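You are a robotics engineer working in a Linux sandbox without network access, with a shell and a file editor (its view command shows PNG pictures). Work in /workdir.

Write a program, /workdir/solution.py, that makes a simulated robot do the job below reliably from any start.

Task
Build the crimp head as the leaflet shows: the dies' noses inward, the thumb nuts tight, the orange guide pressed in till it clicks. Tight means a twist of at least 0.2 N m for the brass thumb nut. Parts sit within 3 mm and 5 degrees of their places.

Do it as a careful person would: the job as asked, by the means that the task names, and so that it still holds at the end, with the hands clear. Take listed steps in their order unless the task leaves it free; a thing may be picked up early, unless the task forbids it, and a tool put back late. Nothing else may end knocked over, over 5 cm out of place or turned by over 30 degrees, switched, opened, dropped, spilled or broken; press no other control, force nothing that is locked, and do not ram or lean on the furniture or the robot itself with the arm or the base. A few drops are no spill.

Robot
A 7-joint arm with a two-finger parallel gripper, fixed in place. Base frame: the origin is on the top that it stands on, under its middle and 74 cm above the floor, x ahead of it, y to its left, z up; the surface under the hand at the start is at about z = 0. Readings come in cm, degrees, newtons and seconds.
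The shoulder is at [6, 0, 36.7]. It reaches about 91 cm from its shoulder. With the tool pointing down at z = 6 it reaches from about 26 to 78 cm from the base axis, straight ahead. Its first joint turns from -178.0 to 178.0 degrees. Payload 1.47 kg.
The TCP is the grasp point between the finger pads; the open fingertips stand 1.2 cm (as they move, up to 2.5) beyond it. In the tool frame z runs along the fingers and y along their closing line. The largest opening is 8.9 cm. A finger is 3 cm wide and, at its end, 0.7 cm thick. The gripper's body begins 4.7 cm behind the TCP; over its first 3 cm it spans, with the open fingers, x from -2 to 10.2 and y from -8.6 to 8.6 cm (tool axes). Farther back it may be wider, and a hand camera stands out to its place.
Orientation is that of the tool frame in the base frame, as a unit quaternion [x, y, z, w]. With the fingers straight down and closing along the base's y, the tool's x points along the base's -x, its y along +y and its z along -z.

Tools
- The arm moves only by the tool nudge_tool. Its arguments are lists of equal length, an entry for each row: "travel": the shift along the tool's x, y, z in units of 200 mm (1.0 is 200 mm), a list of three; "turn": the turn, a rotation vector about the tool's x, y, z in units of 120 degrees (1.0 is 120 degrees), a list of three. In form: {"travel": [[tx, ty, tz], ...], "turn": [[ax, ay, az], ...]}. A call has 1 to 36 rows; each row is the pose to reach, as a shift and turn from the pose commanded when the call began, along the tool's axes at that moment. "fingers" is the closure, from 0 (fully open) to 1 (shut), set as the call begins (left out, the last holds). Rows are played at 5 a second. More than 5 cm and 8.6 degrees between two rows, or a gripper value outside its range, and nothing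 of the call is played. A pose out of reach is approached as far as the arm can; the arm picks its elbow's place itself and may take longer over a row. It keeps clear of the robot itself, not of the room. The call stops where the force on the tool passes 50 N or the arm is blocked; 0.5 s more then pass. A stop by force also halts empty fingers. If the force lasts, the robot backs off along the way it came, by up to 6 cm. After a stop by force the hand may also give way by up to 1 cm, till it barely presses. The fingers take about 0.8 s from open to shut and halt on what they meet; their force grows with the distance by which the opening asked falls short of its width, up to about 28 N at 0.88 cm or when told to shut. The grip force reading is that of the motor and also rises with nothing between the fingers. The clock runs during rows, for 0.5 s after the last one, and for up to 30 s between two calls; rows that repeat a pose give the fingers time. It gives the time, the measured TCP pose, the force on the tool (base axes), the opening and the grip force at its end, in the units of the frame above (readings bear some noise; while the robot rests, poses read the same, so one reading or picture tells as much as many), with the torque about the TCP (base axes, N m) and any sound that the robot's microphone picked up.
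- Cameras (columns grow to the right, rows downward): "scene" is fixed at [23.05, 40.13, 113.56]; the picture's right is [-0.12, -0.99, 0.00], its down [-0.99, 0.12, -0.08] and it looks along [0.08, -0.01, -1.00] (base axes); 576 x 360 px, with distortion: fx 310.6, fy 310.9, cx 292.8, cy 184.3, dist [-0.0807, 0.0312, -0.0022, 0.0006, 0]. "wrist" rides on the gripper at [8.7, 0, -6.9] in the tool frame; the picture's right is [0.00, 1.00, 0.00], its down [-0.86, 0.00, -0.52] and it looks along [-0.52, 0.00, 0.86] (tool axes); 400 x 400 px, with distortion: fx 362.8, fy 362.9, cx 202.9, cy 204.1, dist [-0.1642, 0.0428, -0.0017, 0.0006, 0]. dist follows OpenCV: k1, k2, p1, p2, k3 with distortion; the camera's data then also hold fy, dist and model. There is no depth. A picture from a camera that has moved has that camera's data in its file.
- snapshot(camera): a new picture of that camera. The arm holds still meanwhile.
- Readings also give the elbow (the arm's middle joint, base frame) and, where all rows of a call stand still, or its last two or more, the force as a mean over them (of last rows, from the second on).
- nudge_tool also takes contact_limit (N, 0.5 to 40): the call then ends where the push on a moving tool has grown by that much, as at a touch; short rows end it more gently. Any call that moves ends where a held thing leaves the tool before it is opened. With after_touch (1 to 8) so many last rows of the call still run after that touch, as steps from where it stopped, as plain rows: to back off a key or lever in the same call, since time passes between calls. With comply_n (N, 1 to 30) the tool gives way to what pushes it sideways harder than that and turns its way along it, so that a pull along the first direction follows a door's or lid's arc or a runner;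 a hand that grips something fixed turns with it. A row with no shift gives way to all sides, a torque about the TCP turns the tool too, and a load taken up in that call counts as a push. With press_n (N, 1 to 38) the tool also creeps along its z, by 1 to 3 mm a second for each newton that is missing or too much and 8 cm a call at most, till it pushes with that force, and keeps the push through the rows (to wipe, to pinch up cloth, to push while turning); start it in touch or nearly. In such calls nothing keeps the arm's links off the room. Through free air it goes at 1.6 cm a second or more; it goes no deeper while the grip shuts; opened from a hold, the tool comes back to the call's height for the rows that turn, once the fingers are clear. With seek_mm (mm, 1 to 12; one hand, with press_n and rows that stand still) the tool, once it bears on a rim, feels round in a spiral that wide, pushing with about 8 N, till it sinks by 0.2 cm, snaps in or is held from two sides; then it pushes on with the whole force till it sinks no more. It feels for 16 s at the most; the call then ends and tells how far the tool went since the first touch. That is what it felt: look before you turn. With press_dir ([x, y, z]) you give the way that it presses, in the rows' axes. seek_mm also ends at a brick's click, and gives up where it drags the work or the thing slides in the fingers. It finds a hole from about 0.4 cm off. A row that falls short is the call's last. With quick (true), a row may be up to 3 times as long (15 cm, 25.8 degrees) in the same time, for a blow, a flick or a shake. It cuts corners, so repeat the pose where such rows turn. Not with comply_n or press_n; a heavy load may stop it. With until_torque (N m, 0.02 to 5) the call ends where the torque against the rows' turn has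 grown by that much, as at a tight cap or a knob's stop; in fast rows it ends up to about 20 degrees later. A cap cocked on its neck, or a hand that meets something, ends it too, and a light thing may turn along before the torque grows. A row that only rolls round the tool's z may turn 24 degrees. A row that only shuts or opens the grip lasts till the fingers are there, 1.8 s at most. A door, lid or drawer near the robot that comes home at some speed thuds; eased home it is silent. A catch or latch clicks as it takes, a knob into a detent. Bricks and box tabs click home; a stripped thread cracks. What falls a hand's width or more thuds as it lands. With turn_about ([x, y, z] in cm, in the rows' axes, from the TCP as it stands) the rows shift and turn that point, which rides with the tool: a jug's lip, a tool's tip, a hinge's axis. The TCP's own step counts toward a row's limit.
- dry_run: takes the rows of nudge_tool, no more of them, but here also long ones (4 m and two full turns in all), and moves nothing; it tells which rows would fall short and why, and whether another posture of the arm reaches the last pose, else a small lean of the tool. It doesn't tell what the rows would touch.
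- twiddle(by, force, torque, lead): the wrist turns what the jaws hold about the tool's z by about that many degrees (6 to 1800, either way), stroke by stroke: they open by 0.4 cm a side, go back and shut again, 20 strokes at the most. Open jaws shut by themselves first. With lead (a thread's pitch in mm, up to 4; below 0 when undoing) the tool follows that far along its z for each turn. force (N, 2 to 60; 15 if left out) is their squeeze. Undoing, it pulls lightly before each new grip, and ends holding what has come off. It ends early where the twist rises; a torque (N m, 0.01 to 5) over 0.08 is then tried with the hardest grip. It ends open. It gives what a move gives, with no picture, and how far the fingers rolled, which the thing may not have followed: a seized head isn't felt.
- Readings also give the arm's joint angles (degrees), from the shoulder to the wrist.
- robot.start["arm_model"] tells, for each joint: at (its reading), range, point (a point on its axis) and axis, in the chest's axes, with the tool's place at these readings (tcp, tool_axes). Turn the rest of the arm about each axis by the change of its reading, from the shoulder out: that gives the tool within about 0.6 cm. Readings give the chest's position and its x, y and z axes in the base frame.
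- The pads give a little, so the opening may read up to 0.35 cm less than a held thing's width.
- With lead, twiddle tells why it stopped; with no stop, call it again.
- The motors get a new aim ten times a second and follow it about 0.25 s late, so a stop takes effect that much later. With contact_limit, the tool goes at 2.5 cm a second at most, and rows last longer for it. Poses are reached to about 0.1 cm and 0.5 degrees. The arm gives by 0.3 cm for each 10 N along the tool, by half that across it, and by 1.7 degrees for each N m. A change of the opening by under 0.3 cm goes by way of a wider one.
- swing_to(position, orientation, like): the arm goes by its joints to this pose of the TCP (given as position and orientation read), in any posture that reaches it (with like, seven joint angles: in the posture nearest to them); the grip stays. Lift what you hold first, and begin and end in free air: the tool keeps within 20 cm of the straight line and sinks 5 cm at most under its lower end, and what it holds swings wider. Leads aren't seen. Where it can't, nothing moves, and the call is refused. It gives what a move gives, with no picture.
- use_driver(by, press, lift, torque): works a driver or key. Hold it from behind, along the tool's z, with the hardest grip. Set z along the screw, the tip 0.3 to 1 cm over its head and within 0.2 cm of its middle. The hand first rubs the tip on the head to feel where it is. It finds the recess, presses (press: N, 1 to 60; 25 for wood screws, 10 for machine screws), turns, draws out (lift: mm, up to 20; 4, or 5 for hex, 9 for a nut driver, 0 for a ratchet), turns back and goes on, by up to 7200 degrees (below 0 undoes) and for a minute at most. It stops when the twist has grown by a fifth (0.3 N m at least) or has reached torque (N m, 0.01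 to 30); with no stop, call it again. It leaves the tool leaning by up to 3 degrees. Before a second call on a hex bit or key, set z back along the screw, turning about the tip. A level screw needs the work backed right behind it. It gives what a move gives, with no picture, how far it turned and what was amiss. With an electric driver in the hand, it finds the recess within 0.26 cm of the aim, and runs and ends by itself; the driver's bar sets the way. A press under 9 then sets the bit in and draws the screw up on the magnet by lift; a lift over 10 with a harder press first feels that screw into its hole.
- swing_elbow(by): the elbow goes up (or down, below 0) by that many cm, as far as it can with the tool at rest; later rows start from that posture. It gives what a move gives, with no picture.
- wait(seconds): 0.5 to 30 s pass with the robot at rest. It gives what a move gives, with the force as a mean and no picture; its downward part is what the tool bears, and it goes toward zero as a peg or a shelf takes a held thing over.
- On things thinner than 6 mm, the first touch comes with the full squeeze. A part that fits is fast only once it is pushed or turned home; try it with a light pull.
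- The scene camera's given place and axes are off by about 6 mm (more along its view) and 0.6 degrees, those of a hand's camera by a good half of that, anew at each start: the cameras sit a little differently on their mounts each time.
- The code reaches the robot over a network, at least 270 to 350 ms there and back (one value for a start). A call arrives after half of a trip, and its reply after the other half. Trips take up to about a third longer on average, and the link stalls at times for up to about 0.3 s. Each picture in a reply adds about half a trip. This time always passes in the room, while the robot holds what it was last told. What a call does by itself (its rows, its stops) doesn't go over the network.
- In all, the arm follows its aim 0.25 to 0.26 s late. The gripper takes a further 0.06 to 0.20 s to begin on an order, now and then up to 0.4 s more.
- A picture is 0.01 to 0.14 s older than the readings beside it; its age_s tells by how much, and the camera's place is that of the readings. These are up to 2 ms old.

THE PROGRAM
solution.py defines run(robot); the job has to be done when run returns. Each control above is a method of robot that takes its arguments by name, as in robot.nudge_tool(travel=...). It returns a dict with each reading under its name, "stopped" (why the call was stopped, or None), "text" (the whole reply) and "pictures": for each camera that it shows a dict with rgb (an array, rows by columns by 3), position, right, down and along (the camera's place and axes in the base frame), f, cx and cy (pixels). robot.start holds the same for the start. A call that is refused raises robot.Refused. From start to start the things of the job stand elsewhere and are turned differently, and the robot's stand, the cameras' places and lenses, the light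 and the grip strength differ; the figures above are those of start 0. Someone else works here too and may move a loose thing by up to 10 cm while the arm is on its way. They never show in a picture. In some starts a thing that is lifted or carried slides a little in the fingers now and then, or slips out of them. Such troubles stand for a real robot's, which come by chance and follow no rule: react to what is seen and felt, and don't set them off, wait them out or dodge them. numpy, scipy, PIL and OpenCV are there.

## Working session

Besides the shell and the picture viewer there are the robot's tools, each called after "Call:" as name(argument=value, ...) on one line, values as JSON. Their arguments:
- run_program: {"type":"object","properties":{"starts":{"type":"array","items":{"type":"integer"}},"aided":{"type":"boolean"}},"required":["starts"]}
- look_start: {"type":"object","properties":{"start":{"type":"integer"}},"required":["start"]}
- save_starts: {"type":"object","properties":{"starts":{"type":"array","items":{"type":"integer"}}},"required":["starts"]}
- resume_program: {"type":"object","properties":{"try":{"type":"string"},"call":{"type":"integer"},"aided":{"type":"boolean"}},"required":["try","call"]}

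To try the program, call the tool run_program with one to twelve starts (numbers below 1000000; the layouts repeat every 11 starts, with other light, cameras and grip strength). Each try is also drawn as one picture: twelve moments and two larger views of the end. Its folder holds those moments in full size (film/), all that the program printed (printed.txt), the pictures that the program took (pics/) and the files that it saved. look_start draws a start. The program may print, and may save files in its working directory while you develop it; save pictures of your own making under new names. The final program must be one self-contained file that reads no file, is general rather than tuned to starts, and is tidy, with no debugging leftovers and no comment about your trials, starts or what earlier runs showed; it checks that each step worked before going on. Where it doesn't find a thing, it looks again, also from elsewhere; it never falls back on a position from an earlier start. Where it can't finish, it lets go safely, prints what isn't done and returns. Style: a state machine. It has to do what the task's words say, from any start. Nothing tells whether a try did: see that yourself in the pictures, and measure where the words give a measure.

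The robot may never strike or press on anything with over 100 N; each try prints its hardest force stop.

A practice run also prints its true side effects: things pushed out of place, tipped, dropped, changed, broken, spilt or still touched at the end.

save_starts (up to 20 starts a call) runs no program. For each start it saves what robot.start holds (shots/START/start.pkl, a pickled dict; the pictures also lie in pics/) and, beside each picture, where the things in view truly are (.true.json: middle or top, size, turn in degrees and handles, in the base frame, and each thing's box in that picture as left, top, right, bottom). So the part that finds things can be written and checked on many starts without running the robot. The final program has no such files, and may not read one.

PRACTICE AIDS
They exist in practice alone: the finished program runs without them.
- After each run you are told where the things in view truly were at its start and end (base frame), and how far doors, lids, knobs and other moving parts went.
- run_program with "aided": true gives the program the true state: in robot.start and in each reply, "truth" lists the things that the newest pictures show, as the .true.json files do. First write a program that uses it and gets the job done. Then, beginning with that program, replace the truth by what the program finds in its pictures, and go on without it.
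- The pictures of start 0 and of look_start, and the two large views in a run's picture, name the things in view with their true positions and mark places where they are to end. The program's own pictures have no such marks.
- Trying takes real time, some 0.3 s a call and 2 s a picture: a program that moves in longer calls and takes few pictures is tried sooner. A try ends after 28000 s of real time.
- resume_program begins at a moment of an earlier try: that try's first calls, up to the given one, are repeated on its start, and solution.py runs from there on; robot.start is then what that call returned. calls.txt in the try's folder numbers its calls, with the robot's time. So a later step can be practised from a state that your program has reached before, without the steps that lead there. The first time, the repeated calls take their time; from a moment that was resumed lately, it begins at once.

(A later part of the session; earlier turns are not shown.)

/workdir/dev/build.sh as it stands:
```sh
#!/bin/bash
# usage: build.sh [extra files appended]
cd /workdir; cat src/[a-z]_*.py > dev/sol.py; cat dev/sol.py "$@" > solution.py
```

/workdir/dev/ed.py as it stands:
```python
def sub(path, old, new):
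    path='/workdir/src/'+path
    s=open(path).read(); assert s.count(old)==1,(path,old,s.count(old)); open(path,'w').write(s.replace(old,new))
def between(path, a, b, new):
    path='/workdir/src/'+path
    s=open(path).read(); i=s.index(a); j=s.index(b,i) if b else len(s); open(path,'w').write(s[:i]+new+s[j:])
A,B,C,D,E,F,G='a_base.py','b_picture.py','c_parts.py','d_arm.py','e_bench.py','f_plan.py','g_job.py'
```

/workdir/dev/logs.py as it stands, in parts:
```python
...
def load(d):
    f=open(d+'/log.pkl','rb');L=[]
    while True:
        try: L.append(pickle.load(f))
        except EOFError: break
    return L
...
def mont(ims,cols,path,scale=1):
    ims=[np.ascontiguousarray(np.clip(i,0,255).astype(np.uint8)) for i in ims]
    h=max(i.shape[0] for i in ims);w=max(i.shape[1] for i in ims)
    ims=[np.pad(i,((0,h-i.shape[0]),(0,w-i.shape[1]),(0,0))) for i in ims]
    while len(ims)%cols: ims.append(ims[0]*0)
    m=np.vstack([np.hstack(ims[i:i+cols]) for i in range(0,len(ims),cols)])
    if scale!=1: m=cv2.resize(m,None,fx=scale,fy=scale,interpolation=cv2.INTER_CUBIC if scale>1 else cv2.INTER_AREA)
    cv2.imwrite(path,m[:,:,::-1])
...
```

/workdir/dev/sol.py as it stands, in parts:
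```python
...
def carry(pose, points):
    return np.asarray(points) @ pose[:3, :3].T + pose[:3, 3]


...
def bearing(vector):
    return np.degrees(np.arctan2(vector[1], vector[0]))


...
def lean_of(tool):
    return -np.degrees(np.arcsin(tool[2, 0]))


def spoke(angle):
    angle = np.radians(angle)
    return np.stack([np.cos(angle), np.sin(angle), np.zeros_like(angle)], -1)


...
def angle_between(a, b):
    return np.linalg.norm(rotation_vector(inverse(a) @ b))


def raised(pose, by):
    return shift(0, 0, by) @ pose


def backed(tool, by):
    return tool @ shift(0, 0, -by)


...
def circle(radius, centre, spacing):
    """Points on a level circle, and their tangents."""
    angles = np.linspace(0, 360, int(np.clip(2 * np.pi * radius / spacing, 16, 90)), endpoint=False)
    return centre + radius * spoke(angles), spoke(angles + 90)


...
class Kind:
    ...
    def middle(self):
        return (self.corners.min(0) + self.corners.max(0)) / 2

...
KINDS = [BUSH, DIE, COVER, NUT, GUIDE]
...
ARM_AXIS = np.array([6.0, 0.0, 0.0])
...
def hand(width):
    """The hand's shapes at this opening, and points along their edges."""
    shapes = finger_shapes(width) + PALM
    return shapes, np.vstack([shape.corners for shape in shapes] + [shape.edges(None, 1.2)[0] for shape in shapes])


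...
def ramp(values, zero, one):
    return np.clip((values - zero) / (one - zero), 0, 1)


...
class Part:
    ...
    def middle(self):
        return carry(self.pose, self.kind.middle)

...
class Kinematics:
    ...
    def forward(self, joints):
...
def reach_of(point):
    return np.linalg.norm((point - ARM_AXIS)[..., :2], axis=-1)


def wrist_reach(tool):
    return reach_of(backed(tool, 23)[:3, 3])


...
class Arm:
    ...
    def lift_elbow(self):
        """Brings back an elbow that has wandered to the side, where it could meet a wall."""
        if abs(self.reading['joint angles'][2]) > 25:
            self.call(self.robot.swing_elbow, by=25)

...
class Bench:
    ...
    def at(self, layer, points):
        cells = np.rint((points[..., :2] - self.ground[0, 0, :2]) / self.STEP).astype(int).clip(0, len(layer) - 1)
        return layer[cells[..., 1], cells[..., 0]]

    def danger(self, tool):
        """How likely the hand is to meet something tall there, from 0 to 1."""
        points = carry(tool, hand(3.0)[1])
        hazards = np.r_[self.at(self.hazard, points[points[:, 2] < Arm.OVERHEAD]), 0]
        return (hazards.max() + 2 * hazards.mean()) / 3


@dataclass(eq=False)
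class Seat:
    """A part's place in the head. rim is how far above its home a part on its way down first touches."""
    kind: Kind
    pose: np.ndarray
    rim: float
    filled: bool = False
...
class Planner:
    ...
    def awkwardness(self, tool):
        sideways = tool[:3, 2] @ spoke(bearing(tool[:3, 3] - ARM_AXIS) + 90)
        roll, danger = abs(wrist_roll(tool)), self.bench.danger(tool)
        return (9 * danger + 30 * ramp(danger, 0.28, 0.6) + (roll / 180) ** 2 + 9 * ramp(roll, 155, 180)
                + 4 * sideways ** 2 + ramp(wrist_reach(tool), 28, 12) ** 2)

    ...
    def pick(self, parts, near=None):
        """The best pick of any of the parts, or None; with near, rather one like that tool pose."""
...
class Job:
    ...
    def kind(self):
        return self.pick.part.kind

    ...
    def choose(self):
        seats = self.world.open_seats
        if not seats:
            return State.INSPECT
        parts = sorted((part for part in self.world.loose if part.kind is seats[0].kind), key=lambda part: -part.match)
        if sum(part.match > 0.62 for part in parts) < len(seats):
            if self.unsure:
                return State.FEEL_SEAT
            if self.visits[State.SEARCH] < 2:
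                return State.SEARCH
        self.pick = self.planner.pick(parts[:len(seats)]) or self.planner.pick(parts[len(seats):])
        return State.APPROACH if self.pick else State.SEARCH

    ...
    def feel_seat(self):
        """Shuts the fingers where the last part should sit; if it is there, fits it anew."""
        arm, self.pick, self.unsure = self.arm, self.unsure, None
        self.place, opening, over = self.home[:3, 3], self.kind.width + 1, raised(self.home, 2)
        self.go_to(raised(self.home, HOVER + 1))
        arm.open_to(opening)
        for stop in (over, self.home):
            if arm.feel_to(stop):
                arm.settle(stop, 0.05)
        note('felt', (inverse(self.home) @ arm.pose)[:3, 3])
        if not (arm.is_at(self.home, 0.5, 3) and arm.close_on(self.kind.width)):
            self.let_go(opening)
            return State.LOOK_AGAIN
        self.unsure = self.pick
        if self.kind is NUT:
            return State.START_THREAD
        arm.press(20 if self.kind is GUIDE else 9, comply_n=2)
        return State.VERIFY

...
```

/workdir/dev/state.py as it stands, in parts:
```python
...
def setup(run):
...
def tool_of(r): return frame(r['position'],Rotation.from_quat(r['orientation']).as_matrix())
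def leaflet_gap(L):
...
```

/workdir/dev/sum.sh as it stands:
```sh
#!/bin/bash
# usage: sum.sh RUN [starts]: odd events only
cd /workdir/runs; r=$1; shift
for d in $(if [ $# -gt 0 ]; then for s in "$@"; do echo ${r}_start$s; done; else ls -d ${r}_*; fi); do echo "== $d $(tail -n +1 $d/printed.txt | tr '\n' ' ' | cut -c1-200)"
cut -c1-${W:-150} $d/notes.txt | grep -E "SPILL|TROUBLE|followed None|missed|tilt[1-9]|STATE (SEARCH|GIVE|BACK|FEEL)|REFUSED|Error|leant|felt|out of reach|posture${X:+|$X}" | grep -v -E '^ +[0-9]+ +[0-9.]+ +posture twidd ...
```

```bash
cd /workdir; awk '$1>=55 && $1<=135' runs/019_start134/notes.txt | cut -c1-230 | grep -v STATE; cd dev; cat elbow.py; python - <<'E'
from state import *
import glob
for d in sorted(glob.glob('/workdir/runs/019_*')):
    L=load(d);prev=None
    for i,(n,k,r) in enumerate(L):
        if n=='swing_elbow' and 'joint angles' in r: print(d[-3:],i,prev['joint angles'][2],'->',r['joint angles'][2],'moved',np.round(np.array(r['position'])-prev['position'],2).tolist(),round(angle_between(tool_of(r),tool_of(prev)),1),'z',r['position'][2],round(lean_of(tool_of(r))))
        if 'joint angles' in r: prev=r
    print(d[-3:],leaflet_gap(L))
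E
```

```text
  55   92.5   seen (13.9s) die[49.6 -5.6] t0 m0.76; thumb nut[43.7 -6.8] t0 m0.75; bush[56.4  3.4] t180 m0.79; gone ['die', 'thumb nut']
  55   92.5 pick <bush m0.79 at [56.38  3.36  1.12] tilt180 roll0 lean30>-60 w2.0 c12.8 bench>
  60  115.6 followed [56.43  3.34  1.12]
  68  128.3 grip 0.55 [-0.29 -0.01  0.25] 2.02
  68  128.3 park [63.94 -7.28  2.54] 51.52 -60.00
  73  142.8     swing_elbow [63.93, -7.19, 6.56] 2.02 [-0.3, -0.5, -0.7] out of reach, approached as far as the arm can: row 1
  74  144.8     posture nudge_tool [55.8, 70.0, -55.7, 112.8, -47.6, 12.3, 135.8]
  75  146.6     swing_elbow [63.91, -7.44, 6.56] 2.02 [-1.1, 0.6, -0.5] out of reach, approached as far as the arm can: row 1
  76  146.6 slid 0.41 0.71 [ 0.23 -0.   -0.2 ] 1.86
  78  151.6     nudge_tool [63.9, -7.4, 2.57] 2.02 [-0.4, 1.0, 0.2] stopped in row 7: touch
  78  151.6 down 0.25 90.05 [18.9, 54.4, -12.9, 105.1, -93.6, 45.2, 156.5]
  93  177.2   seen (9.2s) die[49.5 -5.6] t0 m0.76; bush[64.8 -9. ] t90 m0.77; gone ['die']
  93  177.2 pick <bush m0.77 at [64.79 -9.05  0.97] tilt90 roll49 lean30>-60 w2.0 c6.1 bench>
  98  196.0 followed [64.84 -9.11  0.97]
 100  200.6     nudge_tool [66.21, -11.48, 5.97] 3.35 [0.2, -0.5, -0.1] the forearm leant on something, up to 26 N | stopped in row 8: the arm was blocked (forearm on something outside)
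 100  200.6 missed 3.35 [-0.18 -0.03 -3.22]
 114  222.9   seen (8.7s) bush[64.8 -9.1] t90 m0.83; die[49.5 -5.6] t0 m0.75; gone ['die']
 114  222.9 pick <bush m0.83 at [64.82 -9.07  0.97] tilt90 roll49 lean30>-60 w2.0 c10.1 bench>
 119  240.1 followed [64.84 -9.12  0.97]
 121  244.8     nudge_tool [66.35, -11.16, 5.44] 3.43 [-1.6, 0.2, -0.6] the forearm leant on something, up to 18 N | stopped in row 8: the arm was blocked
 121  244.8 missed 3.43 [-0.1  -0.3  -2.65]
 135  267.2   seen (11.5s) bush[64.8 -9.1] t90 m0.84; die[49.5 -5.6] t0 m0.76; gone ['die']
 135  267.2 pick <bush m0.84 at [64.81 -9.07  0.97] tilt90 roll50 lean0>0 w2.0 c12.1 bench>
from state import *
import glob
def extent(K,j):
    _,p,a=K.forward(np.array(j));e=p[3]
    e=e+a[3]*((p[2]-e)@a[3])
    corner=p[4]+a[4]*((e-p[4])@a[4])
    pts=np.array([q+s*a[3] for q in (e,corner) for s in (-5,5)])
    return pts[:,1].min()-5,pts[:,0].min()-5
if __name__=='__main__':
  out=[]
  for d in sorted(glob.glob('/workdir/runs/'+sys.argv[1]+'_*')):
    L=load(d);K=Kinematics(L[0][2])
    out+=[(*np.round(extent(K,r['joint angles']),1),d[-3:],i,n,r['joint angles'],r['position']) for i,(n,k,r) in enumerate(L) if 'elbow' in r and i>2 and (n!='nudge_tool' or len(k['travel'])>1)]
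  out.sort()
  for name in ('nudge_tool','twiddle','swing_to','swing_elbow'):
    for o in [o for o in out if o[4]==name][:int(sys.argv[2])]: print(*o)
132 37 -31.6 -> -17.3 moved [-0.03, -0.03, 0.02] 0.1 z 8.19 0
132 239 34.0 -> 34.0 moved [0.01, 0.01, 0.0] 0.1 z 11.27 0
132 242 28.7 -> 10.3 moved [0.0, -0.02, -0.02] 0.0 z 8.34 0
132 410 26.3 -> 26.3 moved [0.01, -0.03, -0.01] 0.1 z 11.23 0
132 414 26.3 -> 26.3 moved [0.0, -0.01, -0.02] 0.0 z 11.16 0
132 416 26.2 -> 26.3 moved [-0.02, 0.01, 0.0] 0.0 z 11.15 0
132 420 26.1 -> 26.1 moved [0.01, 0.01, -0.01] 0.0 z 10.97 0
132 519 29.7 -> 29.6 moved [0.02, -0.02, 0.0] 0.1 z 10.96 0
132 522 25.1 -> 25.0 moved [0.01, 0.0, -0.01] 0.0 z 8.63 0
132 525 25.6 -> 25.6 moved [0.0, 0.0, 0.0] 0.0 z 8.46 0
132 533 28.4 -> 28.4 moved [0.0, 0.0, 0.0] 0.0 z 10.15 0
132 [(np.float64(4.0), 498), (np.float64(5.2), 493), (np.float64(5.2), 495)]
133 1 -55.5 -> -22.8 moved [-0.02, 0.02, -0.01] 0.0 z 36.68 0
133 353 -37.9 -> -37.9 moved [0.0, 0.0, 0.0] 0.0 z 9.06 1
133 356 -37.0 -> -37.0 moved [0.0, 0.0, 0.0] 0.0 z 9.27 0
133 359 -71.6 -> -71.6 moved [0.0, 0.0, 0.0] 0.0 z 9.57 -1
133 395 -44.2 -> -44.2 moved [0.0, 0.0, 0.0] 0.0 z 9.25 1
133 400 -30.4 -> -30.4 moved [0.0, 0.0, 0.0] 0.0 z 9.4 -1
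133 403 -29.4 -> -29.4 moved [0.0, 0.0, 0.0] 0.0 z 9.44 0
133 [(np.float64(2.3), 224), (np.float64(2.5), 155), (np.float64(2.6), 156)]
134 1 112.7 -> 130.9 moved [0.1, 0.05, -0.01] 0.1 z 36.6 0
134 73 -37.7 -> -25.0 moved [0.03, 0.03, -0.01] 0.3 z 6.56 -30
134 75 -55.7 -> -13.0 moved [-0.05, -0.04, 0.03] 0.2 z 6.56 -60
134 183 -41.8 -> -12.3 moved [0.0, 0.01, -0.02] 0.0 z 6.62 -60
134 298 31.7 -> 31.6 moved [0.01, 0.0, -0.01] 0.0 z 11.04 0
134 301 26.7 -> 12.7 moved [-0.01, 0.01, -0.02] 0.0 z 8.25 0
134 385 -27.4 -> -20.9 moved [0.0, -0.03, 0.01] 0.1 z 8.37 20
134 [(np.float64(-3.8), 478), (np.float64(-3.7), 479), (np.float64(-3.2), 474)]
135 1 -62.8 -> -39.1 moved [0.08, 0.07, 0.07] 0.0 z 33.76 0
135 137 26.2 -> 26.2 moved [0.0, 0.0, 0.0] 0.0 z 11.12 0
135 150 26.4 -> 26.4 moved [0.0, 0.0, 0.0] 0.0 z 10.39 0
135 165 25.1 -> 25.1 moved [0.01, 0.0, 0.0] 0.0 z 11.87 0
135 232 32.7 -> 11.8 moved [-0.05, -0.06, -0.03] 0.0 z 7.53 -35
135 316 -34.1 -> -34.1 moved [0.0, 0.02, 0.01] 0.0 z 11.18 0
135 319 -27.7 -> -4.7 moved [-0.01, -0.02, 0.05] 0.2 z 8.25 0
135 404 -44.0 -> -44.0 moved [0.01, 0.0, 0.0] 0.0 z 9.2 0
135 413 -40.5 -> -40.5 moved [0.0, 0.0, 0.0] 0.0 z 9.46 1
135 461 -26.9 -> -13.3 moved [0.0, 0.01, -0.01] 0.2 z 6.02 -34
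135 501 -32.9 -> -25.9 moved [0.03, -0.03, 0.02] 0.1 z 7.36 -60
135 514 34.8 -> 14.8 moved [-0.01, -0.02, 0.01] 0.2 z 10.93 0
135 529 -38.5 -> -38.5 moved [0.0, 0.0, 0.0] 0.0 z 9.21 0
135 532 -27.8 -> -27.8 moved [0.0, 0.0, -0.01] 0.0 z 9.34 0
135 585 -35.0 -> -21.6 moved [0.02, 0.02, -0.01] 0.8 z 6.93 0
135 617 -27.3 -> -17.3 moved [0.03, -0.08, 0.04] 0.1 z 6.0 -35
135 624 -44.1 -> -15.6 moved [0.02, 0.11, 0.0] 0.1 z 7.4 -55
135 681 -38.2 -> -38.2 moved [0.0, 0.0, 0.0] 0.0 z 9.27 0
135 [(np.float64(4.7), 331), (np.float64(5.3), 106), (np.float64(5.3), 107)]
136 372 -36.3 -> -7.4 moved [0.02, 0.0, 0.01] 0.0 z 7.49 -60
136 417 -25.5 -> -25.5 moved [-0.07, -0.04, -0.13] 0.1 z 6.93 -30
136 419 -36.5 -> -21.0 moved [0.01, -0.02, 0.0] 0.1 z 7.05 -45
136 522 -45.5 -> -45.5 moved [0.01, 0.01, 0.0] 0.0 z 9.26 0
136 525 -43.5 -> -43.5 moved [0.0, 0.0, 0.0] 0.0 z 9.28 0
136 589 36.4 -> 36.4 moved [0.01, 0.01, 0.01] 0.1 z 11.05 0
136 592 35.2 -> 10.8 moved [0.0, 0.01, -0.01] 0.1 z 10.47 0
136 605 -38.6 -> -38.6 moved [0.0, 0.0, 0.0] 0.0 z 9.23 0
136 610 -34.8 -> -17.9 moved [-0.01, 0.05, -0.02] 0.2 z 9.33 -1
136 658 -35.3 -> -35.3 moved [0.0, 0.0, 0.0] 0.0 z 9.34 0
136 [(np.float64(3.9), 145), (np.float64(3.9), 146), (np.float64(4.0), 144)]
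137 1 -42.3 -> -18.9 moved [-0.01, 0.01, -0.04] 0.0 z 37.56 0
137 178 29.7 -> 29.7 moved [0.01, 0.01, 0.01] 0.0 z 11.36 0
137 190 27.9 -> 27.9 moved [0.0, 0.0, 0.0] 0.0 z 10.29 0
137 227 28.6 -> 28.5 moved [0.0, 0.01, -0.01] 0.0 z 11.12 0
137 239 27.3 -> 27.3 moved [0.0, 0.0, 0.0] 0.0 z 10.24 0
137 365 28.2 -> 28.1 moved [-0.01, 0.01, -0.02] 0.2 z 11.01 0
137 368 27.4 -> 27.4 moved [-0.01, -0.01, 0.0] 0.0 z 10.54 0
137 370 27.2 -> 27.2 moved [0.0, 0.0, 0.0] 0.0 z 10.42 0
137 372 27.2 -> 27.2 moved [0.0, -0.01, 0.01] 0.0 z 10.42 0
137 374 26.8 -> 26.8 moved [-0.01, 0.0, 0.0] 0.0 z 10.45 0
137 383 -42.1 -> -42.1 moved [0.0, 0.0, 0.0] 0.0 z 9.15 0
137 435 -40.4 -> -40.4 moved [0.0, 0.0, 0.0] 0.0 z 9.24 0
137 474 -50.3 -> -43.4 moved [-0.01, 0.02, 0.0] 0.0 z 9.63 0
137 477 -29.0 -> -29.0 moved [0.0, 0.0, 0.0] 0.0 z 9.52 0
137 481 -35.1 -> -35.1 moved [0.0, 0.0, 0.0] 0.0 z 12.96 0
137 530 -27.3 -> -18.8 moved [0.0, 0.01, 0.01] 0.1 z 6.66 -37
137 537 -29.7 -> -20.1 moved [-0.01, 0.03, -0.02] 0.2 z 7.51 -60
137 551 27.3 -> 27.3 moved [-0.01, 0.01, 0.01] 0.1 z 11.07 0
137 554 26.2 -> 26.3 moved [0.0, 0.02, 0.02] 0.0 z 10.48 0
137 556 26.9 -> 26.9 moved [0.0, 0.0, -0.01] 0.0 z 10.55 0
137 558 26.3 -> 26.3 moved [-0.01, 0.0, -0.02] 0.0 z 10.51 0
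137 560 26.3 -> 26.3 moved [0.0, 0.0, 0.0] 0.0 z 10.51 0
137 570 -37.6 -> -37.6 moved [0.0, 0.0, 0.0] 0.0 z 9.24 1
137 [(np.float64(3.3), 246), (np.float64(3.3), 248), (np.float64(3.3), 249)]
```

View /workdir/runs/019_start134/film.png

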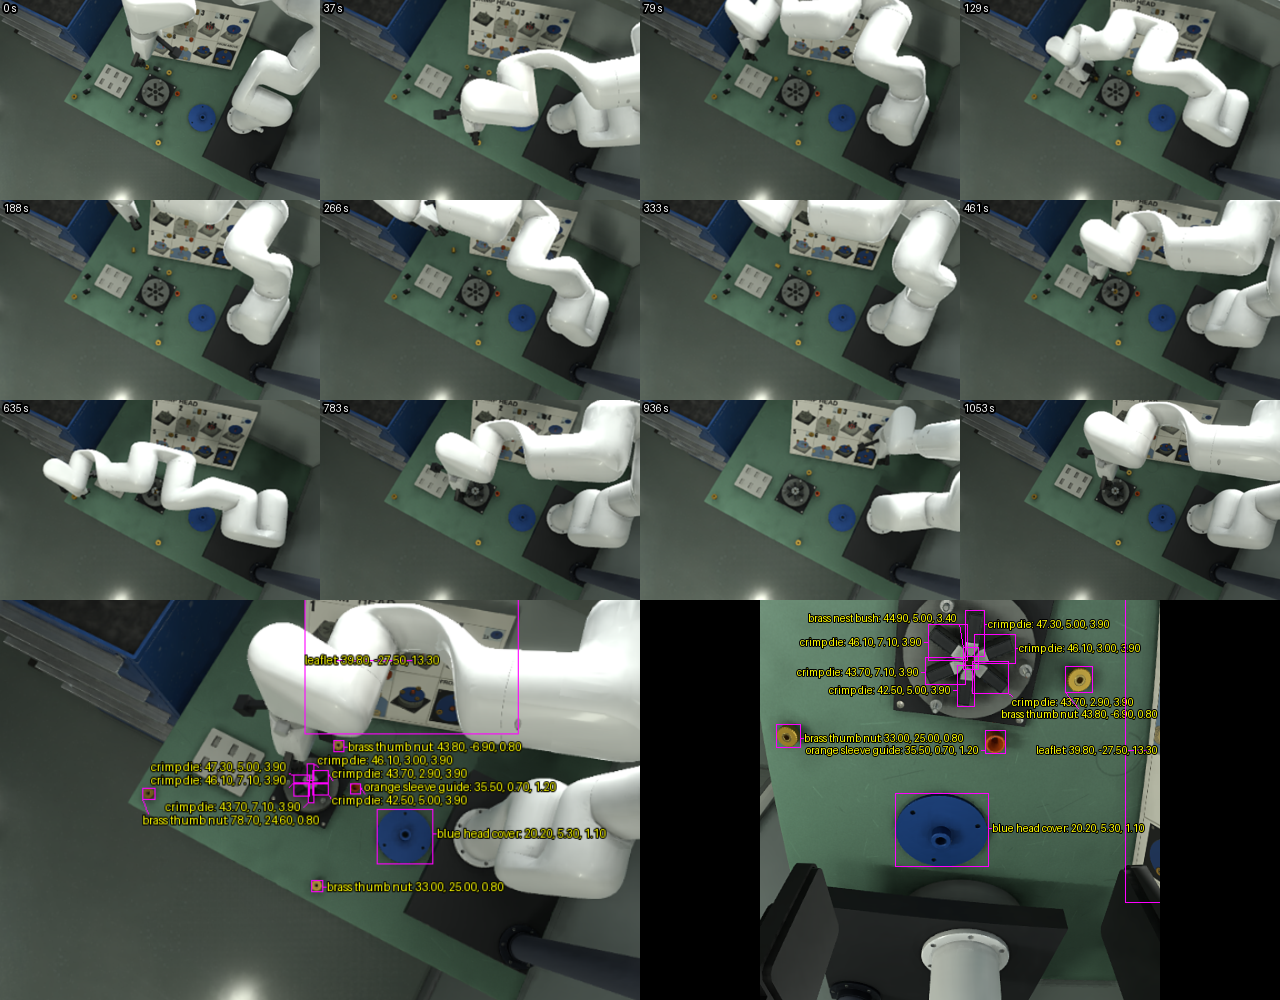

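```bash
cd /workdir; awk '$1>=420 && $1<=490' runs/019_start134/notes.txt | cut -c1-260; cd dev; python - <<'E'
from state import *
import glob
for d in sorted(glob.glob('/workdir/runs/019_*'))+['/workdir/runs/018_start132']:
    L=load(d);prev=None;o=[]
    def side(r): return (np.array(r['elbow'])-ARM_AXIS)@spoke(bearing(backed(tool_of(r),20)[:3,3]-ARM_AXIS)+90)
    for i,(n,k,r) in enumerate(L):
        if n=='swing_elbow' and 'joint angles' in r: o.append('%.0f>%.0f'%(side(prev),side(r)))
        if 'joint angles' in r: prev=r
    print(d[-3:],*o)
ims=[]
for run in ('019_start134','019_start133'):
    L,P,W,pl=setup(run);B=pl.bench
    im=np.dstack([B.hazard*230,(1-B.cluttered)*120,B.hazard*0])
    im=cv2.resize(np.float32(im),None,fx=3,fy=3)
    def px(p): return tuple(np.int32((np.array(p[:2])-B.ground[0,0,:2])/B.STEP*3))
    c=100 if '134' in run else 209
    t=tool_of(L[c][2]);print(B.danger(t),pl.awkwardness(t))
    for p in carry(t,hand(3.)[1]): cv2.circle(im,px(p),1,(255,255,255) if p[2]<28 else (90,90,255))
    for p in pl.kinematics.forward(np.array(L[c][2]['joint angles']))[1]: cv2.circle(im,px(p),5,(0,255,255));print(p)
    ims.append(im[300:1000,600:1250])
mont(ims,2,'/workdir/view/a.png')
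E
```

```text
 423  788.0 sits die 0.55 -0.08
 423  788.0 BLIND
 423  788.0 STATE FEEL_SEAT
 433  803.8     nudge_tool [43.13, 8.11, 7.41] 2.17 [3.0, -2.2, 0.2] stopped in row 4: touch
 433  803.8 felt [ 0.06  0.06 -0.56]
 434  805.4 STATE LOOK_AGAIN
 447  827.7   seen (6.0s) guide[35.4  0.8] t0 m0.83; thumb nut[43.8 -6.8] t0 m0.70; gone ['guide', 'thumb nut']
 447  827.7 STATE CHOOSE
 447  827.7 STATE SEARCH
 462  851.6   seen (39.5s) cover[20.1  5.5] t0 m0.85; guide[35.4  0.9] t0 m0.79; thumb nut[78.7 24.8] t0 m0.78; thumb nut[32.9 25.2] t0 m0.74; thumb nut[43.8 -6.7] t0 m0.70; thumb nut[ 39.9 -20.7] t90 m0.63; thumb nut[ 39.4 -16.9] t90 m0.57; gone ['guide', 'th
 462  851.6 STATE CHOOSE
 462  851.6 STATE SEARCH
 472  895.4   seen (28.3s) cover[20.2  5.5] t0 m0.85; guide[35.5  0.9] t0 m0.81; thumb nut[78.6 24.8] t0 m0.76; thumb nut[32.9 25.1] t0 m0.73; thumb nut[43.8 -6.8] t0 m0.68; die[  4.6 -16.7] t63 m0.57; gone ['cover', 'guide', 'thumb nut', 'thumb nut', 'thumb n
 472  895.4 STATE CHOOSE
 472  895.4 STATE APPROACH
 472  895.4 pick <die m0.56 at [ 19.97 -22.51   1.69] tilt0 roll-97 lean0>0 w1.2 c37.2 seat3>
 474  935.9     nudge_tool [20.04, -24.77, 14.25] 8.87 [-0.3, 0.6, 1.2] stopped in row 16: touch
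 474  935.9 TROUBLE Blocked('something is in the way')
 474  935.9 STATE RECOVER
 475  937.9 STATE LOOK_AGAIN
 476  940.2   seen (0.0s) gone []
 476  940.2 STATE CHOOSE
 476  940.2 STATE APPROACH
 476  940.2 pick <die m0.56 at [ 19.97 -22.51   1.69] tilt0 roll83 lean0>0 w1.2 c37.4 seat3>
 478  956.8     nudge_tool [19.37, -23.9, 10.8] 8.87 [-1.2, 0.7, 0.7] stopped in row 19: touch
 478  956.8 TROUBLE Blocked('something is in the way')
 478  956.8 STATE RECOVER
 479  958.8 STATE LOOK_AGAIN
 487  982.8   seen (4.0s) gone ['die']
 487  982.8 STATE CHOOSE
 487  982.8 STATE SEARCH
132 6>3 -5>-5 -6>-2 -3>-3 -3>-3 -3>-3 -3>-3 -4>-4 -5>-5 -5>-5 -4>-4
133 -23>-6 7>7 7>7 21>21 6>6 3>3 3>3
134 -21>-6 12>5 18>3 17>7 -5>-5 -6>-2 6>4
135 -13>-5 -5>-5 -5>-5 -4>-4 -9>-3 5>5 5>1 7>7 6>6 9>6 15>12 -6>-2 8>8 5>5 10>6 9>7 21>10 9>9
136 16>6 7>7 13>9 8>8 7>7 -5>-5 -5>-2 7>7 6>3 8>8
137 -14>-5 -3>-3 -3>-3 -4>-4 -4>-4 -3>-3 -3>-3 -3>-3 -3>-3 -3>-3 7>7 7>7 9>7 4>4 2>2 10>7 17>12 -5>-5 -5>-5 -6>-6 -6>-5 -5>-5 9>9Traceback (most recent call last):
  File "<stdin>", line 4, in <module>
  File "/workdir/dev/logs.py", line 4, in load
    f=open(d+'/log.pkl','rb');L=[]
FileNotFoundError: [Errno 2] No such file or directory: '/workdir/runs/018_start132/log.pkl'
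```

View /workdir/view/a.png

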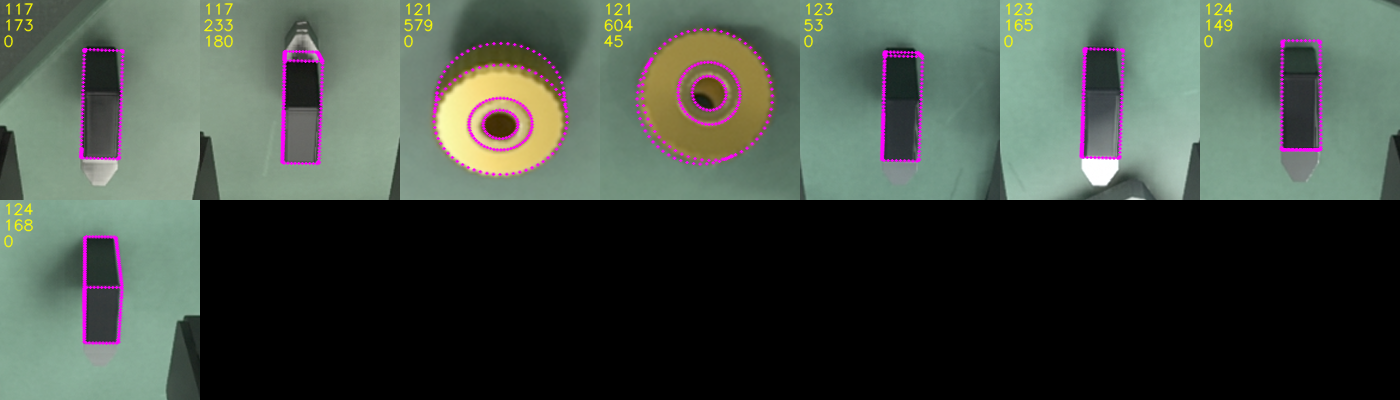

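```bash
cd /workdir; grep -h "pick <" runs/01[679]_*/notes.txt | sed -E 's/.* c([0-9.]+) (seat|bench).*/\1 \2/' | sort -rn | head -24 | tr '\n' ';'; echo; grep -h " sits " runs/01[679]_*/notes.txt | awk '{print $(NF-1), $NF, $4}' | sort -n | head -30 | tr '\n' ';'; cd dev; cat > t19.py <<'E'
from state import *
import sys
ims=[]
for a in sys.argv[1:]:
    run,c=a.split(':');c=int(c)
    L,P,W,pl=setup(run);B=pl.bench
    im=np.dstack([B.hazard*230,(1-B.cluttered)*120,B.hazard*0])
    im=cv2.resize(np.float32(im),None,fx=3,fy=3)
    def px(p): return tuple(map(int,(np.array(p[:2])-B.ground[0,0,:2])/B.STEP*3))
    t=tool_of(L[c][2]);print(B.danger(t),pl.awkwardness(t))
    for p in carry(t,hand(3.)[1]): cv2.circle(im,px(p),1,(255,255,255) if p[2]<28 else (90,90,255))
    for p in pl.kinematics.forward(np.array(L[c][2]['joint angles']))[1]: cv2.circle(im,px(p),5,(0,255,255));print(p)
    ims.append(im[300:1000,600:1250])
mont(ims,2,'/workdir/view/a.png')
E
python t19.py 019_start134:100 019_start133:209
```

```text
37.4 seat;37.2 seat;22.5 bench;22.3 bench;20.5 bench;18.3 bench;18.3 bench;17.4 bench;17.3 bench;17.0 bench;16.9 bench;16.4 bench;15.8 bench;15.8 bench;15.8 bench;15.3 bench;15.3 bench;15.2 bench;14.8 bench;14.3 bench;13.8 bench;13.3 bench;12.8 bench;12.6 bench;
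0.34 -0.14 cover;0.37 -0.05 die;0.38 -0.07 cover;0.39 -0.05 die;0.39 -0.15 die;0.41 0.00 die;0.41 0.03 guide;0.42 -0.02 die;0.42 -0.05 die;0.42 -0.09 cover;0.42 0.02 die;0.43 -0.06 die;0.43 -0.07 cover;0.43 -0.12 die;0.43 0.00 guide;0.44 -0.08 cover;0.44 -0.19 cover;0.45 -0.02 die;0.45 -0.13 die;0.46 -0.05 cover;0.46 -0.06 cover;0.47 -0.03 cover;0.47 -0.03 die;0.47 -0.03 thumb;0.47 -0.07 cover;0.47 -0.08 cover;0.48 -0.00 die;0.48 -0.02 die;0.48 -0.06 die;0.48 -0.07 cover;0.037149314 0.9513862927348148
[ 5.9 -0.  36.7]
[ 5.9 -0.  36.7]
[32.3 -8.7 46. ]
[33.9 -9.2 41. ]
[ 65.7 -19.5  30.5]
[ 65.7 -19.5  30.5]
[ 69.8 -17.8  19. ]
0.0073139654 0.40515800036651917
[ 6.   0.  36.7]
[ 6.   0.  36.7]
[ 29.5 -12.7  48.8]
[ 31.9 -12.8  44.1]
[ 61.9 -23.1  29.1]
[ 61.9 -23.1  29.1]
[ 67.3 -22.9  18. ]
```

View /workdir/view/a.png

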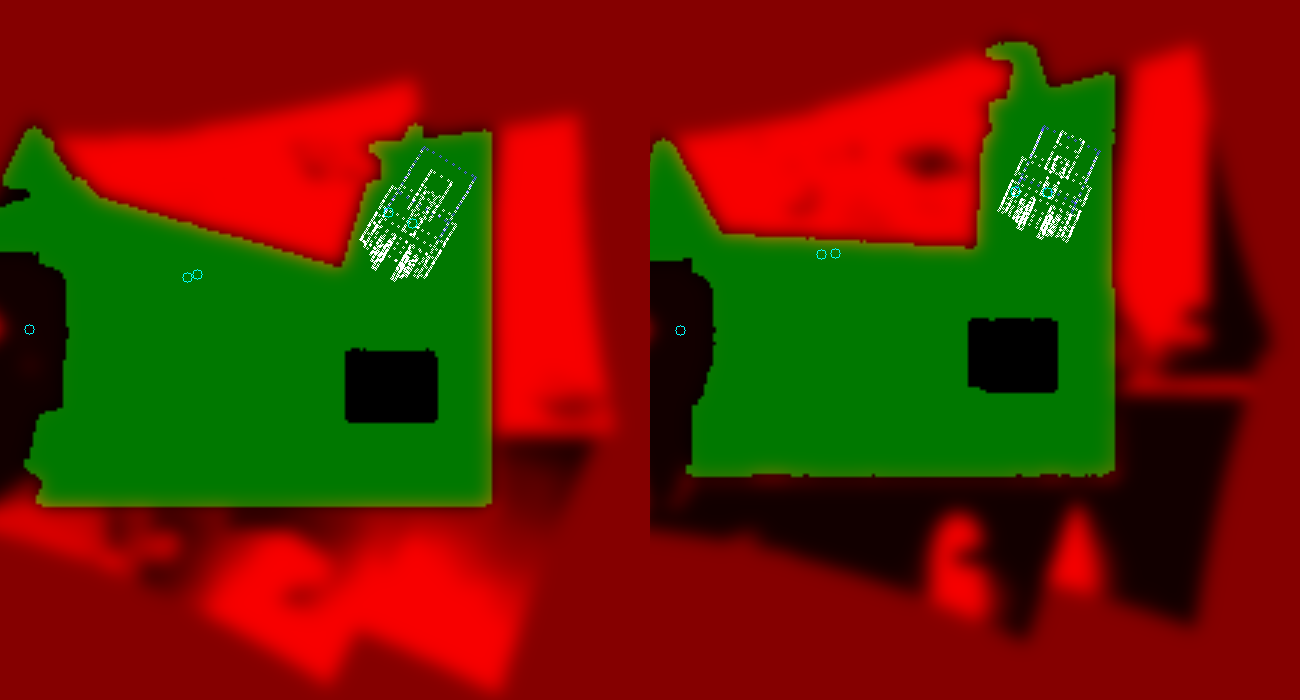

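```bash
cd /workdir/dev; python - <<'E'
from ed import *
sub(D,"        if abs(self.reading['joint angles'][2]) > 25:\n","        aside = spoke(bearing(wrist_of(self.pose) - ARM_AXIS) + 90)\n        if abs((self.reading['elbow'] - ARM_AXIS) @ aside) > 8:\n")
sub(D,'''def wrist_reach(tool):
    return reach_of(backed(tool, 23)[:3, 3])
''','''def wrist_of(tool):
    return backed(tool, 23)[:3, 3]


def wrist_reach(tool):
    return reach_of(wrist_of(tool))
''')
sub(E,'''        return (hazards.max() + 2 * hazards.mean()) / 3
''','''        return (hazards.max() + 2 * hazards.mean()) / 3

    def overreach(self, tool):
        """How much the outstretched forearm lies low over something tall, from 0 to 1."""
        wrist = wrist_of(tool)
        forearm = wrist + np.outer(np.linspace(0.1, 0.4, 6), ARM_AXIS - wrist)
        return (ramp(self.at(self.elbow_room, forearm), 5, 0).mean()
                * ramp(reach_of(wrist), 48, 60) * ramp(wrist[2], 36, 30))
''')
sub(F,"                + 4 * sideways ** 2 + ramp(wrist_reach(tool), 28, 12) ** 2)","                + 6 * self.bench.overreach(tool) + 4 * sideways ** 2 + ramp(wrist_reach(tool), 28, 12) ** 2)")
sub(G,"        parts = sorted((part for part in self.world.loose if part.kind is seats[0].kind), key=lambda part: -part.match)\n",
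"""        parts = [part for part in sorted(self.world.loose, key=lambda part: -part.match)
                 if part.kind is seats[0].kind and self.bench.at(self.bench.hazard, part.middle) < 0.8]
""")
sub(G,"self.kind.width + 1, raised(self.home, 2)","self.kind.width + 0.55, raised(self.home, 2)")
E
./build.sh dev/trace.py; cat t_plan.py; python - <<'E'
from state import *
for run,c in (('019_start134',100),('019_start133',209),('019_start133',197)):
    L,P,W,pl=setup(run);print(pl.bench.overreach(tool_of(L[c][2])))
    for p in W.loose:
        for s in W.seats: s.filled=KINDS.index(s.kind)<KINDS.index(p.kind)
        k=pl.pick([p]);print(' ',p.kind.name,p.middle[:2],k and (round(k.cost,1),round(pl.bench.overreach(k.tool),2),bool(k.seat)),end=';')
    print()
E
```

```text
import sys,time;sys.path.insert(0,'dev')
from logs import *
from sol import *
np.set_printoptions(precision=1,suppress=True)
D=pickle.load(open('dev/survey.pkl','rb'));PP=pickle.load(open('dev/parts.pkl','rb'))
def setup(s):
    d=D[s]
    P=[Picture(x,w,d['e']) for x,w in d['shots']]
    g=white_balance(P[1:5],d['h'])
    for p in P:p.grey=g
    W=World(d['h']);W.loose=[Part(KINDS[k],p,.8) for k,p in PP[s]['parts']]
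    B=Bench(P,d['h'],W.head()+[q.body for q in W.loose])
    return W,Planner(Kinematics(d['start']),W,B)
if __name__=='__main__':
  for s in [int(a) for a in sys.argv[1:]] or D:
    W,L=setup(s);print('START',s)
    for n in range(20):
        if not W.open_seats: break
        k=W.open_seats[0].kind;t0=time.time()
        p=L.pick([q for q in W.loose if q.kind is k]);t1=time.time()
        if p is None: print('  NO PICK',k.name);break
        W.loose.remove(p.part)
        goal=L.home(p.seat,p.grip) if p.seat else L.parking(p,p.grip,p.end_lean,p.part.middle)
        if goal is None: print('  NO GOAL',k.name);break
        t2=time.time()
        R=L.route(k,p.grip,p.tool,raised(goal,p.seat.rim+.3) if p.seat else goal)
        feet=[k.foot(t@p.grip) for t in R]
        if p.cost>.8 or not p.seat or max(map(L.bench.danger,R))>.15 or k is COVER:
          print('  %-9s r%3.0f roll%5.0f lean%4d w%.1f cost%5.2f hz%.2f room%.1f ->'%(k.name,reach_of(p.tips),wrist_roll(p.tool),p.lean,p.width,p.cost,L.bench.danger(p.tool),clearance(*hand(p.opening),p.tool,W.bodies())),'seat' if p.seat else 'park','r%3.0f roll%5.0f hz%.2f maxhz%.2f feet %.1f %.1f %.1f n%d t %.1f %.1f %.1f'%(reach_of(goal[:3,3]),wrist_roll(goal),L.bench.danger(goal),max(map(L.bench.danger,R)),feet[0],max(feet),feet[-1],len(R),t1-t0,t2-t1,time.time()-t2))
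        if p.seat:p.seat.filled=True
        else: W.loose.append(Part(k,goal@p.grip,.8))
0.6754644007500069
  bush [54.5 -4.4] (np.float64(1.2), np.float64(0.0), True);  die [51.1 17.5] (np.float64(0.4), np.float64(0.0), True);  die [78.2 13.5] (np.float64(4.3), np.float64(0.0), False);  die [44.8 17. ] (np.float64(0.0), np.float64(0.0), True);  die [74.1 19.4] (np.float64(3.2), np.float64(0.0), False);  die [36.5 17.4] (np.float64(0.1), np.float64(0.0), True);  die [49.6 -5.7] (np.float64(1.9), np.float64(0.0), True);  cover [20.2  5.3] (np.float64(1.2), np.float64(0.0), True);  thumb nut [78.7 24.6] (np.float64(4.9), np.float64(0.0), False);  thumb nut [43.8 -6.9] (np.float64(1.3), np.float64(0.0), True);  thumb nut [33. 25.] (np.float64(1.8), np.float64(0.0), True);  guide [35.5  0.7] (np.float64(1.0), np.float64(0.0), True);
0.7000000000000001
  bush [24.3 14.9] (np.float64(0.2), np.float64(0.0), True);  die [54.4 19.6] (np.float64(1.0), np.float64(0.0), True);  die [54.4 11.1] (np.float64(0.0), np.float64(0.0), True);  die [ 73.6 -14.5] (np.float64(5.9), np.float64(0.0), False);  die [ 61.8 -14.8] (np.float64(2.0), np.float64(0.1), True);  die [73.7 10.3] (np.float64(2.6), np.float64(0.0), True);  die [48.9 18.4] (np.float64(0.7), np.float64(0.0), True);  cover [24.3 -0.4] (np.float64(0.8), np.float64(0.0), True);  thumb nut [55.2 -6.6] (np.float64(0.4), np.float64(0.0), True);  thumb nut [51.7 -1.4] (np.float64(0.0), np.float64(0.0), True);  thumb nut [41.7 15.1] (np.float64(0.1), np.float64(0.0), True);  guide [46.7 10.6] (np.float64(0.2), np.float64(0.0), True);
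0.0
  bush [24.3 14.9] (np.float64(0.2), np.float64(0.0), True);  die [54.4 19.6] (np.float64(1.0), np.float64(0.0), True);  die [54.4 11.1] (np.float64(0.0), np.float64(0.0), True);  die [ 73.6 -14.5] (np.float64(5.9), np.float64(0.0), False);  die [ 61.8 -14.8] (np.float64(2.0), np.float64(0.1), True);  die [73.7 10.3] (np.float64(2.6), np.float64(0.0), True);  die [48.9 18.4] (np.float64(0.7), np.float64(0.0), True);  cover [24.3 -0.4] (np.float64(0.8), np.float64(0.0), True);  thumb nut [55.2 -6.6] (np.float64(0.4), np.float64(0.0), True);  thumb nut [51.7 -1.4] (np.float64(0.0), np.float64(0.0), True);  thumb nut [41.7 15.1] (np.float64(0.1), np.float64(0.0), True);  guide [46.7 10.6] (np.float64(0.2), np.float64(0.0), True);
```

```bash
cd /workdir; N=40 W=150 dev/sum.sh 019 133 135 136 137 | grep -v -E "swing_elbow|posture"
```

```text
== 019_start133 The crimp head is built. calls 443 time 1742.5 
  59  103.3 STATE FEEL_SEAT
  72  124.8 felt [ 0.01  0.03 -0.03]
 244  447.8 STATE FEEL_SEAT
 254  472.4 felt [ 0.02 -0.01 -0.45]
== 019_start135 The crimp head is built. calls 725 time 2125.3 
  36   64.6 SPILL bush 2 13 [31.94 45.3   8.14] 17.31
  38   68.6 TROUBLE Dropped()
 161  308.3 SPILL die 0 24 [23.89 41.44  8.84] 17.39
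 163  312.8 TROUBLE Dropped()
 268  506.8 STATE FEEL_SEAT
 277  523.4 felt [ 0.17  0.02 -0.26]
 283  534.0 pick <die m0.65 at [26.84 41.34  1.83] tilt90 roll61 lean30>-60 w1.2 c7.8 bench>
 364  680.0 SPILL thumb nut 2 15 [50.21 33.63  8.26] 15.82
 366  684.2 TROUBLE Dropped()
 428 1161.9 SPILL thumb nut 1 25 [27.76 43.51  7.6 ] 16.96
 430 1166.6 TROUBLE Dropped()
 444 1190.0 pick <thumb nut m0.83 at [31.55 44.44  0.79] tilt180 roll15 lean35>-55 w2.5 c15.8 bench>
 467 1238.2     nudge_tool [30.79, 43.18, 3.07] 3.91 [1.3, -0.2, -0.2] out of reach, approached as far as the arm can: row 1 (row 1: the arm would mee
 481 1262.6 pick <thumb nut m0.78 at [32.7  45.34  1.3 ] tilt90 roll21 lean30>-60 w2.5 c4.9 bench>
 548 1582.5 STATE FEEL_SEAT
 560 1601.2 felt [-0.04 -0.02 -0.03]
 572 1644.7 pick <thumb nut m0.81 at [47.12 27.12  0.79] tilt180 roll-120 lean0>0 w2.5 c22.5 bench>
 603 1709.5 pick <thumb nut m0.82 at [31.04 43.04  0.79] tilt180 roll15 lean35>-55 w2.5 c15.8 bench>
== 019_start136 The crimp head is built. calls 730 time 2076.0 
  79  139.6 SPILL die 2 20 [57.84 26.73  8.94] 21.27
  81  144.2 TROUBLE Dropped()
 186  362.3 SPILL die 1 18 [61.1  -2.16  8.9 ] 20.20
 188  366.1 TROUBLE Dropped()
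 233  450.4 STATE FEEL_SEAT
 243  470.2 felt [ 0.06  0.   -0.5 ]
 279  541.4 SPILL die 6 14 [57.25  1.75  8.88] 14.80
 281  546.5 TROUBLE Dropped()
 317  611.9 pick <die m0.73 at [53.55 31.49  1.75] tilt180 roll81 lean30>-60 w1.2 c14.3 bench>
 322  620.2 followed None
 335  639.7 pick <die m0.80 at [53.53 31.43  1.75] tilt180 roll81 lean30>-60 w1.2 c18.3 bench>
 340  657.7 followed None
 353  677.5 pick <die m0.80 at [53.54 31.43  1.75] tilt180 roll80 lean30>-60 w1.2 c22.3 bench>
 358  695.8 followed None
 390  755.3 STATE SEARCH
 405  790.1 pick <die m0.72 at [58.38 24.87  1.35] tilt63 roll21 lean5>-60 w1.2 c2.6 bench>
 435  871.9 SPILL die 2 12 [54.73 22.79  8.84] 16.25
 437  876.5 TROUBLE Dropped()
 558 1451.7 SPILL thumb nut 0 25 [60.95  5.27  7.42] 16.72
 560 1455.8 TROUBLE Dropped()
 620 1713.7 followed None
 699 2029.5 STATE FEEL_SEAT
 713 2051.3 felt [ 0.07  0.07 -0.06]
== 019_start137 The crimp head is built. calls 610 time 1687.7 
  58  103.1 SPILL die 0 9 [44.92 33.69  8.96] 14.48
  60  107.2 TROUBLE Dropped()
 129  240.2 SPILL die 2 13 [53.25 14.78  8.93] 14.10
 131  244.8 TROUBLE Dropped()
 199  377.6 STATE FEEL_SEAT
 209  395.5 felt [-0.15  0.08 -0.16]
 297  562.2 followed None
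 320  611.3 SPILL thumb nut 7 14 [27.36 27.58  9.7 ] 14.86
 322  616.8 TROUBLE Dropped()
 451 1188.6 STATE FEEL_SEAT
 465 1209.7 felt [-0.01 -0.03 -0.06]
 480 1307.1 pick <thumb nut m0.77 at [30.88 29.54  0.76] tilt180 roll-30 lean35>-55 w2.5 c16.9 bench>
 515 1369.4 pick <thumb nut m0.74 at [36.94 39.07  1.27] tilt90 roll1 lean30>-60 w2.5 c5.6 bench>
```

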